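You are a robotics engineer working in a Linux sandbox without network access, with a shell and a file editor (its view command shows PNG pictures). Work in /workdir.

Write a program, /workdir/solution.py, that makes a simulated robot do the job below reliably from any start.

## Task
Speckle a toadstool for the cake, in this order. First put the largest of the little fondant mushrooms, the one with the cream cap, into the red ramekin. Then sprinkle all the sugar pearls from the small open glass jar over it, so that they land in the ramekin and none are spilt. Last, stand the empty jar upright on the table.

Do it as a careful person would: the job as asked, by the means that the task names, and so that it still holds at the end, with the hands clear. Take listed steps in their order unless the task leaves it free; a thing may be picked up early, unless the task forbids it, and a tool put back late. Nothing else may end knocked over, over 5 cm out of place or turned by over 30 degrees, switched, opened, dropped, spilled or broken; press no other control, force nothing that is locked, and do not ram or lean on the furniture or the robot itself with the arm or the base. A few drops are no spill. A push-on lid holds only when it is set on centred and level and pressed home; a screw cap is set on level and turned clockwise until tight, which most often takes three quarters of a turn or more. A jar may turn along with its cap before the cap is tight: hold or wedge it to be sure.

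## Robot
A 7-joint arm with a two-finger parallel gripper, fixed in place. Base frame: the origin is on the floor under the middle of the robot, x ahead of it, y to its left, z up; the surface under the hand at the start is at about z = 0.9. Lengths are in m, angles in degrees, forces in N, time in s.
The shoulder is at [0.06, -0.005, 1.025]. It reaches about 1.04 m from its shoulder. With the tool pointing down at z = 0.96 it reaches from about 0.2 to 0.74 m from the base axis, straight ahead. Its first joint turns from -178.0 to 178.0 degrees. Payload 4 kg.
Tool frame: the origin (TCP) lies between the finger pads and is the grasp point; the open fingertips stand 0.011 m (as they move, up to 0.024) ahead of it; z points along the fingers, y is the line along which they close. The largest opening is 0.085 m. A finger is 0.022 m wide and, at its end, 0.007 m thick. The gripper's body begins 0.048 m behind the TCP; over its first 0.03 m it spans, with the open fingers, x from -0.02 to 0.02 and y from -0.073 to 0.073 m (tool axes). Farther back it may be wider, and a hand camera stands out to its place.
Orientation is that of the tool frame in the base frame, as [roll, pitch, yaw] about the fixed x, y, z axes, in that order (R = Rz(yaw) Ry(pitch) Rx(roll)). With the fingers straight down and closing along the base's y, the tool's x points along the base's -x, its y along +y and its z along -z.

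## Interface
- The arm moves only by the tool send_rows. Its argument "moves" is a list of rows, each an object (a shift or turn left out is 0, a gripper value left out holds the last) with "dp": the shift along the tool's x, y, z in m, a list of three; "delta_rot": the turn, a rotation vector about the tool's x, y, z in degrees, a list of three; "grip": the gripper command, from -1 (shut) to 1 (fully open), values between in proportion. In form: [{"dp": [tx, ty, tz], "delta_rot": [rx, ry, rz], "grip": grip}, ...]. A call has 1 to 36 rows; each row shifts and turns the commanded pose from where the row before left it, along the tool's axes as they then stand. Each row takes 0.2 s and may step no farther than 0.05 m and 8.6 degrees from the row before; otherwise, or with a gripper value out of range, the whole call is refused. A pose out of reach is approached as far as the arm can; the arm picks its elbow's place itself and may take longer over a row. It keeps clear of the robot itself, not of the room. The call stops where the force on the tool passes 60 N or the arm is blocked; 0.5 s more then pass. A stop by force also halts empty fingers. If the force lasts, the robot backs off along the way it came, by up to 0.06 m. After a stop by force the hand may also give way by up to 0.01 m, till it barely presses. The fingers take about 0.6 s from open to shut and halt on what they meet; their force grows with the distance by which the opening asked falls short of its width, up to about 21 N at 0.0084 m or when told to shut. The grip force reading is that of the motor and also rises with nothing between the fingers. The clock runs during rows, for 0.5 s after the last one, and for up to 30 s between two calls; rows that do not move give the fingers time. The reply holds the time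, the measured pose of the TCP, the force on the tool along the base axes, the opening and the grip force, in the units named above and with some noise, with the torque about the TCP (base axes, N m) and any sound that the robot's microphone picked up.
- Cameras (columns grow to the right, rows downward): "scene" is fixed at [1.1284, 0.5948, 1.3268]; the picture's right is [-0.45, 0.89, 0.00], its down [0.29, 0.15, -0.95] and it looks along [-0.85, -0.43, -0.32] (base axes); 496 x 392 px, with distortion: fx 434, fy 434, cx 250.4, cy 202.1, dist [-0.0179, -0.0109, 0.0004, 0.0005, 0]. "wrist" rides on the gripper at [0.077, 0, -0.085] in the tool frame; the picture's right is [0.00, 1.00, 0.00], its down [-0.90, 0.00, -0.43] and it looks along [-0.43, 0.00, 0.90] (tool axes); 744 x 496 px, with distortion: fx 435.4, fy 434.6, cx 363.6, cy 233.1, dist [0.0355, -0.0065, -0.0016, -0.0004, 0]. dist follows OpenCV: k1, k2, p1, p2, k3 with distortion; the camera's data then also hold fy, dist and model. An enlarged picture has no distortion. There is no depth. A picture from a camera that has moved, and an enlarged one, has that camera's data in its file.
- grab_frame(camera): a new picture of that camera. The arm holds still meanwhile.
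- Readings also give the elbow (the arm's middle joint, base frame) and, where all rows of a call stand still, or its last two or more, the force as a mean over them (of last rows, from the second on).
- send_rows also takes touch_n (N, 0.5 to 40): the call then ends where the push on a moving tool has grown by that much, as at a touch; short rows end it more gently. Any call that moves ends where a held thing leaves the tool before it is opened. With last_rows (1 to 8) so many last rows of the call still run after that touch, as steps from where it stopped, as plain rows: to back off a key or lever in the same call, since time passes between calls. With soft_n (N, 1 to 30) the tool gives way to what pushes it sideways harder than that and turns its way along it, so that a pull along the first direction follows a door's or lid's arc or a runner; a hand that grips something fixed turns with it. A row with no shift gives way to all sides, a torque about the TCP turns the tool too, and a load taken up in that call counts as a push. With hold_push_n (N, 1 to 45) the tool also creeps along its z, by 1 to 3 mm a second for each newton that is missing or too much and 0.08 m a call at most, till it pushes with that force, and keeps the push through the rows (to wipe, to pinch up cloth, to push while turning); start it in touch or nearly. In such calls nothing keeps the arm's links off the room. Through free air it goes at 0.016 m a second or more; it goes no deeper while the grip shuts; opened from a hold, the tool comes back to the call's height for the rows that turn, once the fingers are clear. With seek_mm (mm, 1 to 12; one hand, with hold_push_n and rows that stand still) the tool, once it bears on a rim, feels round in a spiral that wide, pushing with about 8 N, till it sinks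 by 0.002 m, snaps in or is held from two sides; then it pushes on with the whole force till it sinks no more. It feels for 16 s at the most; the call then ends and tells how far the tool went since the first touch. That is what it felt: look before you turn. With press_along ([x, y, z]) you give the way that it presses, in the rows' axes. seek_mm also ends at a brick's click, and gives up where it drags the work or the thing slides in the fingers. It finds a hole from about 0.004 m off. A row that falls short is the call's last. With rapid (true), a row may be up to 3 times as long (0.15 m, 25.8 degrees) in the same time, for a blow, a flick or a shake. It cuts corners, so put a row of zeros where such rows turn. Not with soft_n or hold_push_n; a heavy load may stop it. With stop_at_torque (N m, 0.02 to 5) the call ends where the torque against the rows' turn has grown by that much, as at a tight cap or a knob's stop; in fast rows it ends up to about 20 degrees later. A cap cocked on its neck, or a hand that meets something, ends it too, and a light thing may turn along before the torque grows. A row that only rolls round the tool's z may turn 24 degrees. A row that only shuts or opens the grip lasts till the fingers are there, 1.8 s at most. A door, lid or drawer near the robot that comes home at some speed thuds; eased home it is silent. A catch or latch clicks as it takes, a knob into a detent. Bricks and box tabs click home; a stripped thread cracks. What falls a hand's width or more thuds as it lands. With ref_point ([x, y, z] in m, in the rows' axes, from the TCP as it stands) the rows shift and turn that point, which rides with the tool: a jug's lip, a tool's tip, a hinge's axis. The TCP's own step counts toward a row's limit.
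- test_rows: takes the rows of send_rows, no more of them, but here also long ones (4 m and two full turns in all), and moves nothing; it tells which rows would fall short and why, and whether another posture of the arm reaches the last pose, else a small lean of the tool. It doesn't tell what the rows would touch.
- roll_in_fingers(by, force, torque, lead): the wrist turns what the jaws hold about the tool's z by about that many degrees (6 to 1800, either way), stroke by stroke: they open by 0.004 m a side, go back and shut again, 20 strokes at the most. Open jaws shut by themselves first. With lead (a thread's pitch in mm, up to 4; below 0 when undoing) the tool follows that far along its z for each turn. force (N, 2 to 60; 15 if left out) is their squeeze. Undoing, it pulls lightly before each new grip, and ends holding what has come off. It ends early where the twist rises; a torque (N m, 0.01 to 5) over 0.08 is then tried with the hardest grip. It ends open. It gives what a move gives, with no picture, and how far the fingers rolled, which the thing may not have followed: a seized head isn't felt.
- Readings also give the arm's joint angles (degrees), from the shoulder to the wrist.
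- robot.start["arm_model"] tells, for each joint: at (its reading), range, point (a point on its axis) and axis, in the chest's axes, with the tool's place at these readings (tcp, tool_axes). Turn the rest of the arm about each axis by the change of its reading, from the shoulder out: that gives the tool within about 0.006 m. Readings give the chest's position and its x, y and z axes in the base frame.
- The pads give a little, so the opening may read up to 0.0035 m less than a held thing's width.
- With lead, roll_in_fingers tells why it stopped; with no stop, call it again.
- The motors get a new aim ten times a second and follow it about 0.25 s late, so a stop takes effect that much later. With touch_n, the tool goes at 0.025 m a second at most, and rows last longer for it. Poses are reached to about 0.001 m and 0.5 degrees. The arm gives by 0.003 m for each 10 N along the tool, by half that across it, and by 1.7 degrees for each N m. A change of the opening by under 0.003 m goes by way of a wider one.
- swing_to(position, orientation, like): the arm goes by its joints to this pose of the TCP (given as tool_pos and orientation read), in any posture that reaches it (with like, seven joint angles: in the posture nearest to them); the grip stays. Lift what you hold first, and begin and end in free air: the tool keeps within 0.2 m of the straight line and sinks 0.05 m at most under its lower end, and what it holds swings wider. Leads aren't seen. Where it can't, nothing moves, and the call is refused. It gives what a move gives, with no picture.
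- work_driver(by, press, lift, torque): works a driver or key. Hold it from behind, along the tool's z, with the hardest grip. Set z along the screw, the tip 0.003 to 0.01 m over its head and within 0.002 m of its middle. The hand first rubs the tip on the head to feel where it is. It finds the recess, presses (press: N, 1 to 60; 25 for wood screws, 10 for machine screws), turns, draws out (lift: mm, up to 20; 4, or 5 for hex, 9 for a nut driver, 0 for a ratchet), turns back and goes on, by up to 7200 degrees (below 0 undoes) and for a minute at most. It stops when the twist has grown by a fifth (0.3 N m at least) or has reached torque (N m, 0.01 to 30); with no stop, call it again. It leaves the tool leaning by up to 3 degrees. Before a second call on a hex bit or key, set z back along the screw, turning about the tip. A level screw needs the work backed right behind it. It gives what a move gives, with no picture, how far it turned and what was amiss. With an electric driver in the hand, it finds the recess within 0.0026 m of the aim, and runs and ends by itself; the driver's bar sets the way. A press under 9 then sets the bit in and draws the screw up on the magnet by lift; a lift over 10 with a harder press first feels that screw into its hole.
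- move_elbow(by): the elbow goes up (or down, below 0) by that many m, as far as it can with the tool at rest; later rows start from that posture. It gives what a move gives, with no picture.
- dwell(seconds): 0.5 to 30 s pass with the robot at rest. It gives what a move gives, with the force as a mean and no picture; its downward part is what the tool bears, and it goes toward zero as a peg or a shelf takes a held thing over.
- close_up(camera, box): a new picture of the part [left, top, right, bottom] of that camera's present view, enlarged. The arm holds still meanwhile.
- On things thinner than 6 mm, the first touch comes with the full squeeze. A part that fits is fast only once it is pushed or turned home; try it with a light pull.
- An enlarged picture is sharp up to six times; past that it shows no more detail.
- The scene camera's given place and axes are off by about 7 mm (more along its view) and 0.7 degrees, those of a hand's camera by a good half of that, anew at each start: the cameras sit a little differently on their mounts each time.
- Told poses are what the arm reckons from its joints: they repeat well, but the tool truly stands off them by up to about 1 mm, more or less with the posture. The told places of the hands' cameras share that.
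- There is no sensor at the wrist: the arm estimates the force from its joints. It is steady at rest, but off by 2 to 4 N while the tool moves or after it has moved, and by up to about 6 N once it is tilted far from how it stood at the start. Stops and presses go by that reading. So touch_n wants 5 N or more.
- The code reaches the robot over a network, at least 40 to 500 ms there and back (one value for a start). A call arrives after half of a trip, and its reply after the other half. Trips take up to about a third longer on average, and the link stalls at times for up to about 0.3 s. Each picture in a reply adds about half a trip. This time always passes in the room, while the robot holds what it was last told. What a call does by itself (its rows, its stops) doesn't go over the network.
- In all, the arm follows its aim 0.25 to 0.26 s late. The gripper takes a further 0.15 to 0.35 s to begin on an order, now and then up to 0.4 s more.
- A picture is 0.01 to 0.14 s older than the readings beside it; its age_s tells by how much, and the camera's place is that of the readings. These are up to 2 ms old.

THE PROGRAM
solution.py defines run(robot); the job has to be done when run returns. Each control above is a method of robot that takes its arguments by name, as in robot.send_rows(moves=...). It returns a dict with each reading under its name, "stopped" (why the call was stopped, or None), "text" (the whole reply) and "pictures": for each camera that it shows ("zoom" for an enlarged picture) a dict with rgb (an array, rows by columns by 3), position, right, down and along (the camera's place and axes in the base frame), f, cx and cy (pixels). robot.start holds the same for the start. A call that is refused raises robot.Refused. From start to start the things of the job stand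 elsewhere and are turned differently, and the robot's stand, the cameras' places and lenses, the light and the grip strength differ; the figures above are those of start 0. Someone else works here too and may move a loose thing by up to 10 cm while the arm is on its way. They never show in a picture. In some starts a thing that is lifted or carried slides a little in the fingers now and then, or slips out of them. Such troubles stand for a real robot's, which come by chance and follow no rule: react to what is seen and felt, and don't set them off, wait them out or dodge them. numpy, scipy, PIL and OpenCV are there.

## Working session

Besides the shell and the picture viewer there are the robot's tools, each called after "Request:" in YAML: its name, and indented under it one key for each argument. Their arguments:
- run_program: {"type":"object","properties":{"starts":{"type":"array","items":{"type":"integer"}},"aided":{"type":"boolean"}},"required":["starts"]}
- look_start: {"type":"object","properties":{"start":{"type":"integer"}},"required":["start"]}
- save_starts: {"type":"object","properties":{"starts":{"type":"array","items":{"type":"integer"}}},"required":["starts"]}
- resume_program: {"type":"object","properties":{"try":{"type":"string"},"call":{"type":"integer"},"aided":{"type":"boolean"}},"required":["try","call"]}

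Start 0 reads:
t: 0.0
tool_pos: [0.3674, -0.0804, 1.1971]
orientation: [180.0, 0.0, 180.0]
ft_force: [0.0, 0.0, 0.0]
moment: [0.0, 0.0, 0.0]
opening: 0.0852
grip_force: 0.1
joint angles: [1.6, 0.8, 17.0, 78.0, -0.3, 101.2, -164.7]
elbow: [0.068, -0.005, 1.4449]
chest position: [-0.0, 0.0, 1.0247]
chest axes: [[1.0, 0.0, 0.0], [0.0, 1.0, 0.0], [0.0, 0.0, 1.0]]
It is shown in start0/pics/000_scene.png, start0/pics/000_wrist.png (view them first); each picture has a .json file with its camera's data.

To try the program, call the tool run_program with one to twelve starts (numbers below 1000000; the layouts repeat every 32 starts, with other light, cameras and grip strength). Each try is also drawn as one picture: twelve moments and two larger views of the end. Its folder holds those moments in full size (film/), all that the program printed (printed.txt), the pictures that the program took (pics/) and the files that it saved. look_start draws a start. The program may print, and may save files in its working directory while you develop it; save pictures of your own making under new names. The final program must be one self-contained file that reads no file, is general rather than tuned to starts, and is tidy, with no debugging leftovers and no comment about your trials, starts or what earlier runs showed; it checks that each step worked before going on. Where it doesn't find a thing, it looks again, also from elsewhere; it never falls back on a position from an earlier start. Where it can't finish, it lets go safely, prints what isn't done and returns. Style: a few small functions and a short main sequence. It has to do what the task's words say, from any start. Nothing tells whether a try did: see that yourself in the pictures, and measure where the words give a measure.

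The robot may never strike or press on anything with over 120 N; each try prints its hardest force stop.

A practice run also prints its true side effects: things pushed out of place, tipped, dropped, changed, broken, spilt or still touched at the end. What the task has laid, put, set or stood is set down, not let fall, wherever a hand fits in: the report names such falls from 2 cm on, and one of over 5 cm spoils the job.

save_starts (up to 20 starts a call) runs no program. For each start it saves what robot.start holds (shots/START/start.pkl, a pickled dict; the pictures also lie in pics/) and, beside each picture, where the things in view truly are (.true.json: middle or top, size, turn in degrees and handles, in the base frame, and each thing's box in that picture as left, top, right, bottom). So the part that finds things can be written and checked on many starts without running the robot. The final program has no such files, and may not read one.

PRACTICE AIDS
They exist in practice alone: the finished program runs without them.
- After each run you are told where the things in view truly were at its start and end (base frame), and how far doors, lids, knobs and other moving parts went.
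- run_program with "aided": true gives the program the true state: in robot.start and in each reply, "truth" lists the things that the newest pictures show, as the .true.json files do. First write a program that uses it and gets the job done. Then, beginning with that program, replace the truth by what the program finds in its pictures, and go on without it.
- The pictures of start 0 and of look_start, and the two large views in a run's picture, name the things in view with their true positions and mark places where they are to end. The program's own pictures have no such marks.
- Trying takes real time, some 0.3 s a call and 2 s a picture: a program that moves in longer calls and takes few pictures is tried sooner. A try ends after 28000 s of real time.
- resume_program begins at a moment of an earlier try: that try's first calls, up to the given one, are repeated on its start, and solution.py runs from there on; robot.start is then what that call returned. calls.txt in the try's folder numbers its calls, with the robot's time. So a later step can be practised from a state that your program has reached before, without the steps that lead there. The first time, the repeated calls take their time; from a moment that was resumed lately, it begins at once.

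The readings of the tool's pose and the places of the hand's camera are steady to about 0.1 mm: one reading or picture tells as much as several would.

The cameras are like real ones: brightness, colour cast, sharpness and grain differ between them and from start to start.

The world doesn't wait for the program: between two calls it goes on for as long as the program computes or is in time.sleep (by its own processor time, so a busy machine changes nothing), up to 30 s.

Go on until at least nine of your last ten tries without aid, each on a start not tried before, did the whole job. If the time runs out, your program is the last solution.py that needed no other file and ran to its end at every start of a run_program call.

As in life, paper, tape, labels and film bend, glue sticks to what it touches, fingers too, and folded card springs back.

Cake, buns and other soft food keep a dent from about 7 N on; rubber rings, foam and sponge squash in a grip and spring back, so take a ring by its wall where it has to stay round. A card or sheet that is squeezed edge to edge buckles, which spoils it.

```bash
cd /workdir; ls -laR . | head -50; cat start0/pics/*.json
```

```text
.:
total 16
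drwxr-xr-x  4 agent agent 4096 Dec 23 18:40 .
drwxr-xr-x 22 root  root  4096 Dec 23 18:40 ..
drwxr-xr-x  2 agent agent 4096 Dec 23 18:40 pics
drwxr-xr-x  3 agent agent 4096 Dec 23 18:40 start0

./pics:
total 8
drwxr-xr-x 2 agent agent 4096 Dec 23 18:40 .
drwxr-xr-x 4 agent agent 4096 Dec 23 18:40 ..

./start0:
total 12
drwxr-xr-x 3 agent agent 4096 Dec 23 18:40 .
drwxr-xr-x 4 agent agent 4096 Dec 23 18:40 ..
drwxr-xr-x 2 agent agent 4096 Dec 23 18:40 pics

./start0/pics:
total 800
drwxr-xr-x 2 agent agent   4096 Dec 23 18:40 .
drwxr-xr-x 3 agent agent   4096 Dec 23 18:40 ..
-rw-r--r-- 1 agent agent    276 Jan  1  1970 000_scene.json
-rw-r--r-- 1 agent agent 330207 Jan  1  1970 000_scene.png
-rw-r--r-- 1 agent agent    274 Jan  1  1970 000_wrist.json
-rw-r--r-- 1 agent agent 469871 Jan  1  1970 000_wrist.png
{"position": [1.1284, 0.5948, 1.3268], "right": [-0.4508, 0.8926, 0.0], "down": [0.2874, 0.1452, -0.9467], "along": [-0.8451, -0.4268, -0.322], "f": 434.0, "cx": 250.4, "cy": 202.1, "fy": 434.0, "dist": [-0.0179, -0.0109, 0.0004, 0.0005, 0], "model": "radial", "age_s": 0.042}{"position": [0.2916, -0.0806, 1.2808], "right": [-0.0013, 1.0, 0.0011], "down": [0.903, 0.0007, 0.4296], "along": [0.4296, 0.0015, -0.903], "f": 435.4, "cx": 363.6, "cy": 233.1, "fy": 434.6, "dist": [0.0355, -0.0065, -0.0016, -0.0004, 0], "model": "radial", "age_s": 0.035}
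```

View /workdir/start0/pics/000_scene.png

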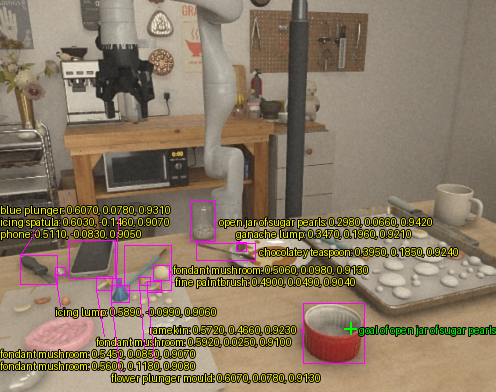

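View /workdir/start0/pics/000_wrist.png

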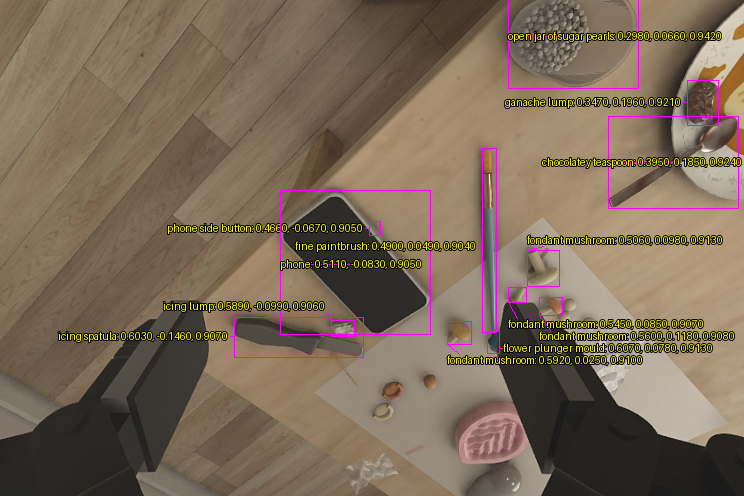

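Request:
save_starts:
  starts: [0,1,2,3,4,5,6,7,8,9,10,11,12,13,14,15,16,17,18,19]

```text
shots/0: start.pkl, pics/000_scene.true.json, pics/000_wrist.true.json
shots/1: start.pkl, pics/000_scene.true.json, pics/000_wrist.true.json
shots/2: start.pkl, pics/000_scene.true.json, pics/000_wrist.true.json
shots/3: start.pkl, pics/000_scene.true.json, pics/000_wrist.true.json
shots/4: start.pkl, pics/000_scene.true.json, pics/000_wrist.true.json
shots/5: start.pkl, pics/000_scene.true.json, pics/000_wrist.true.json
shots/6: start.pkl, pics/000_scene.true.json, pics/000_wrist.true.json
shots/7: start.pkl, pics/000_scene.true.json, pics/000_wrist.true.json
shots/8: start.pkl, pics/000_scene.true.json, pics/000_wrist.true.json
shots/9: start.pkl, pics/000_scene.true.json, pics/000_wrist.true.json
shots/10: start.pkl, pics/000_scene.true.json, pics/000_wrist.true.json
shots/11: start.pkl, pics/000_scene.true.json, pics/000_wrist.true.json
shots/12: start.pkl, pics/000_scene.true.json, pics/000_wrist.true.json
shots/13: start.pkl, pics/000_scene.true.json, pics/000_wrist.true.json
shots/14: start.pkl, pics/000_scene.true.json, pics/000_wrist.true.json
shots/15: start.pkl, pics/000_scene.true.json, pics/000_wrist.true.json
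shots/16: start.pkl, pics/000_scene.true.json, pics/000_wrist.true.json
shots/17: start.pkl, pics/000_scene.true.json, pics/000_wrist.true.json
shots/18: start.pkl, pics/000_scene.true.json, pics/000_wrist.true.json
shots/19: start.pkl, pics/000_scene.true.json, pics/000_wrist.true.json
```

```bash
cd /workdir; ls -R shots | head -30; cat shots/0/pics/*.true.json; nproc; free -g; python3 -V; python3 -c "import cv2, scipy, numpy; print(cv2.__version__, scipy.__version__, numpy.__version__)"; pip list 2>/dev/null
```

```text
shots:
0
1
10
11
12
13
14
15
16
17
18
19
2
3
4
5
6
7
8
9

shots/0:
pics
start.pkl

shots/0/pics:
000_scene.json
000_scene.png
000_scene.true.json
{"time_s": 0.0, "things": [{"name": "fondant mushroom", "centre": [0.506, 0.098, 0.913], "size": [0.035, 0.029, 0.028], "yaw": -150.0, "tilt": 8, "foot_top_z": [0.896, 0.93], "box": [153, 265, 169, 280]}, {"name": "ramekin", "centre": [0.572, 0.466, 0.923], "size": [0.09, 0.088, 0.046], "yaw": 166.0, "tilt": 0, "foot_top_z": [0.9, 0.946], "box": [303, 303, 364, 363]}, {"name": "open jar of sugar pearls", "centre": [0.298, 0.066, 0.942], "size": [0.06, 0.058, 0.085], "yaw": 45.0, "tilt": 0, "foot_top_z": [0.9, 0.985], "box": [190, 200, 215, 241]}, {"name": "work table", "top": [0.509, 0.467, 0.9], "size": [1.2, 0.92], "yaw": 135.0}, {"name": "phone side button", "centre": [0.466, -0.067, 0.905], "handles": [[0.465, -0.066, 0.905]], "moves": "slides", "axis": [0.62, -0.79, 0.0], "now": -0.0, "shut_open": [0.0, 0.001]}, {"name": "phone", "centre": [0.511, -0.083, 0.905], "size": [0.078, 0.16, 0.01], "yaw": 128.0, "tilt": 0, "foot_top_z": [0.9, 0.91], "box": [69, 240, 115, 278]}, {"name": "fine paintbrush", "centre": [0.49, 0.049, 0.904], "size": [0.207, 0.009, 0.009], "yaw": -170.0, "tilt": 9, "foot_top_z": [0.897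, 0.911], "box": [124, 245, 171, 290]}, {"name": "icing lump", "centre": [0.589, -0.099, 0.906], "size": [0.027, 0.016, 0.012], "yaw": 74.0, "tilt": 0, "foot_top_z": [0.9, 0.912], "box": [55, 267, 65, 275]}, {"name": "fondant mushroom", "centre": [0.592, 0.025, 0.91], "size": [0.029, 0.023, 0.022], "yaw": -21.0, "tilt": 8, "foot_top_z": [0.897, 0.924], "box": [96, 276, 112, 290]}, {"name": "fondant mushroom", "centre": [0.545, 0.085, 0.907], "size": [0.021, 0.016, 0.015], "yaw": 155.0, "tilt": 7, "foot_top_z": [0.898, 0.916], "box": [139, 277, 150, 285]}, {"name": "icing spatula", "centre": [0.603, -0.146, 0.907], "size": [0.142, 0.027, 0.014], "yaw": 74.0, "tilt": 0, "foot_top_z": [0.9, 0.914], "box": [20, 255, 57, 284]}, {"name": "blue plunger", "centre": [0.607, 0.078, 0.931], "handles": [[0.607, 0.078, 0.938]], "moves": "slides", "axis": [0.0, 0.0, -1.0], "now": -0.0, "shut_open": [0.0, 0.005], "box": [116, 278, 121, 286]}, {"name": "ganache lump", "centre": [0.347, 0.196, 0.921], "size": [0.035, 0.02, 0.014], "yaw": -173.0, "tilt": 24, "foot_top_z": [0.91, 0.932], "box": [236, 242, 246, 251]}, {"name": "chocolatey teaspoon", "centre": [0.395, 0.185, 0.924], "size": [0.131, 0.027, 0.005], "yaw": 119.0, "tilt": 17, "foot_top_z": [0.903, 0.946], "box": [196, 243, 255, 260]}, {"name": "fondant mushroom", "centre": [0.56, 0.118, 0.908], "size": [0.027, 0.018, 0.017], "yaw": -39.0, "tilt": 7, "foot_top_z": [0.898, 0.918], "box": [147, 281, 161, 292]}, {"name": "flower plunger mould", "centre": [0.607, 0.078, 0.913], "size": [0.03, 0.03, 0.025], "yaw": 135.0, "tilt": 0, "foot_top_z": [0.9, 0.925], "box": [111, 285, 129, 302]}]}{"time_s": 0.0, "things": [{"name": "fondant mushroom", "centre": [0.506, 0.098, 0.913], "size": [0.035, 0.029, 0.028], "yaw": -150.0, "tilt": 8, "foot_top_z":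 [0.896, 0.93], "box": [527, 250, 559, 286]}, {"name": "ramekin", "centre": [0.572, 0.466, 0.923], "size": [0.09, 0.088, 0.046], "yaw": 166.0, "tilt": 0, "foot_top_z": [0.9, 0.946]}, {"name": "open jar of sugar pearls", "centre": [0.298, 0.066, 0.942], "size": [0.06, 0.058, 0.085], "yaw": 45.0, "tilt": 0, "foot_top_z": [0.9, 0.985], "box": [508, -16, 638, 88]}, {"name": "work table", "top": [0.509, 0.467, 0.9], "size": [1.2, 0.92], "yaw": 135.0}, {"name": "phone side button", "centre": [0.466, -0.067, 0.905], "handles": [[0.465, -0.066, 0.905]], "moves": "slides", "axis": [0.62, -0.79, 0.0], "now": -0.0, "shut_open": [0.0, 0.001], "box": [369, 221, 380, 235]}, {"name": "phone", "centre": [0.511, -0.083, 0.905], "size": [0.078, 0.16, 0.01], "yaw": 128.0, "tilt": 0, "foot_top_z": [0.9, 0.91], "box": [280, 190, 430, 334]}, {"name": "fine paintbrush", "centre": [0.49, 0.049, 0.904], "size": [0.207, 0.009, 0.009], "yaw": -170.0, "tilt": 9, "foot_top_z": [0.897, 0.911], "box": [482, 148, 496, 332]}, {"name": "icing lump", "centre": [0.589, -0.099, 0.906], "size": [0.027, 0.016, 0.012], "yaw": 74.0, "tilt": 0, "foot_top_z": [0.9, 0.912], "box": [331, 320, 354, 336]}, {"name": "fondant mushroom", "centre": [0.592, 0.025, 0.91], "size": [0.029, 0.023, 0.022], "yaw": -21.0, "tilt": 8, "foot_top_z": [0.897, 0.924], "box": [447, 321, 471, 344]}, {"name": "fondant mushroom", "centre": [0.545, 0.085, 0.907], "size": [0.021, 0.016, 0.015], "yaw": 155.0, "tilt": 7, "foot_top_z": [0.898, 0.916], "box": [508, 287, 526, 302]}, {"name": "icing spatula", "centre": [0.603, -0.146, 0.907], "size": [0.142, 0.027, 0.014], "yaw": 74.0, "tilt": 0, "foot_top_z": [0.9, 0.914], "box": [234, 317, 363, 357]}, {"name": "blue plunger", "centre": [0.607, 0.078, 0.931], "handles": [[0.607, 0.078, 0.938]],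 "moves": "slides", "axis": [0.0, 0.0, -1.0], "now": -0.0, "shut_open": [0.0, 0.005]}, {"name": "ganache lump", "centre": [0.347, 0.196, 0.921], "size": [0.035, 0.02, 0.014], "yaw": -173.0, "tilt": 24, "foot_top_z": [0.91, 0.932], "box": [687, 80, 718, 125]}, {"name": "chocolatey teaspoon", "centre": [0.395, 0.185, 0.924], "size": [0.131, 0.027, 0.005], "yaw": 119.0, "tilt": 17, "foot_top_z": [0.903, 0.946], "box": [608, 116, 738, 208]}, {"name": "fondant mushroom", "centre": [0.56, 0.118, 0.908], "size": [0.027, 0.018, 0.017], "yaw": -39.0, "tilt": 7, "foot_top_z": [0.898, 0.918], "box": [539, 297, 562, 315]}, {"name": "flower plunger mould", "centre": [0.607, 0.078, 0.913], "size": [0.03, 0.03, 0.025], "yaw": 135.0, "tilt": 0, "foot_top_z": [0.9, 0.925], "box": [487, 331, 499, 353]}]}2
               total        used        free      shared  buff/cache   available
Mem:               3           0           3           0           0           3
Swap:              0           0           0
Python 3.13.15
4.12.0 1.16.1 2.3.5
```

Request:
save_starts:
  starts: [20,21,22,23,24,25,26,27,28,29,30,31]

```text
shots/20: start.pkl, pics/000_scene.true.json, pics/000_wrist.true.json
shots/21: start.pkl, pics/000_scene.true.json, pics/000_wrist.true.json
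shots/22: start.pkl, pics/000_scene.true.json, pics/000_wrist.true.json
shots/23: start.pkl, pics/000_scene.true.json, pics/000_wrist.true.json
shots/24: start.pkl, pics/000_scene.true.json, pics/000_wrist.true.json
shots/25: start.pkl, pics/000_scene.true.json, pics/000_wrist.true.json
shots/26: start.pkl, pics/000_scene.true.json, pics/000_wrist.true.json
shots/27: start.pkl, pics/000_scene.true.json, pics/000_wrist.true.json
shots/28: start.pkl, pics/000_scene.true.json, pics/000_wrist.true.json
shots/29: start.pkl, pics/000_scene.true.json, pics/000_wrist.true.json
shots/30: start.pkl, pics/000_scene.true.json, pics/000_wrist.true.json
shots/31: start.pkl, pics/000_scene.true.json, pics/000_wrist.true.json
```

```bash
cd /workdir; cat > tab.py <<'E'
import pickle, json, numpy as np,sys
s=pickle.load(open('shots/0/start.pkl','rb'))
for k,v in s.items():
    if k=='pictures':
        for c,p in v.items(): print(c,{a:(b.shape if a=='rgb' else b) for a,b in p.items()})
    else: print(k,v)
E
python3 tab.py
```

```text
stopped None
text t: 0.0
tool_pos: [0.3674, -0.0804, 1.1971]
orientation: [180.0, 0.0, 180.0]
ft_force: [0.0, 0.0, 0.0]
moment: [0.0, 0.0, 0.0]
opening: 0.0852
grip_force: 0.1
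joint angles: [1.6, 0.8, 17.0, 78.0, -0.3, 101.2, -164.7]
elbow: [0.068, -0.005, 1.4449]
chest position: [-0.0, 0.0, 1.0247]
chest axes: [[1.0, 0.0, 0.0], [0.0, 1.0, 0.0], [0.0, 0.0, 1.0]]
t 0.0
tool_pos [0.3674, -0.0804, 1.1971]
orientation [180.0, 0.0, 180.0]
ft_force [0.0, 0.0, 0.0]
moment [0.0, 0.0, 0.0]
opening 0.0852
grip_force 0.1
joint angles [1.6, 0.8, 17.0, 78.0, -0.3, 101.2, -164.7]
elbow [0.068, -0.005, 1.4449]
chest position [-0.0, 0.0, 1.0247]
chest axes [[1.0, 0.0, 0.0], [0.0, 1.0, 0.0], [0.0, 0.0, 1.0]]
scene {'position': array([1.1284, 0.5948, 1.3268]), 'right': array([-0.4508,  0.8926,  0.    ]), 'down': array([ 0.2874,  0.1452, -0.9467]), 'along': array([-0.8451, -0.4268, -0.322 ]), 'f': 434.0, 'cx': 250.4, 'cy': 202.1, 'fy': 434.0, 'dist': array([-0.0179, -0.0109,  0.0004,  0.0005,  0.    ]), 'model': 'radial', 'age_s': 0.042, 'rgb': (392, 496, 3)}
wrist {'position': array([ 0.2916, -0.0806,  1.2808]), 'right': array([-0.0013,  1.    ,  0.0011]), 'down': array([9.030e-01, 7.000e-04, 4.296e-01]), 'along': array([ 0.4296,  0.0015, -0.903 ]), 'f': 435.4, 'cx': 363.6, 'cy': 233.1, 'fy': 434.6, 'dist': array([ 0.0355, -0.0065, -0.0016, -0.0004,  0.    ]), 'model': 'radial', 'age_s': 0.035, 'rgb': (496, 744, 3)}
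arm_model {'at': [1.6, 0.84, 17.0, 78.0, -0.27, 101.2, -164.67], 'range': [[-175.0, 175.0], [-126.0, 126.0], [-175.0, 175.0], [2.0, 145.0], [-175.0, 175.0], [-117.0, 117.0], [-175.0, 175.0]], 'point': [[0.06, 0.0, -0.1284], [0.0601, -0.0054, 0.0], [0.0634, -0.0117, 0.2104], [0.0682, -0.0054, 0.4207], [0.2671, -0.0534, 0.4611], [0.3673, -0.0808, 0.4817], [0.3674, -0.0805, 0.3142]], 'axis': [[0.0, 0.0, 1.0], [-0.0279, 0.9996, 0.0], [-0.0147, -0.0004, -0.9999], [0.2656, 0.9641, -0.0043], [-0.946, 0.2597, -0.194], [0.2647, 0.9643, 0.0003], [0.0001, -0.0004, 1.0]], 'slides': [False, False, False, False, False, False, False], 'tcp': [0.3673, -0.0805, 0.1722], 'tool_axes': [[-1.0, 0.0003, 0.0001], [0.0003, 1.0, 0.0004], [-0.0001, 0.0004, -1.0]]}
```

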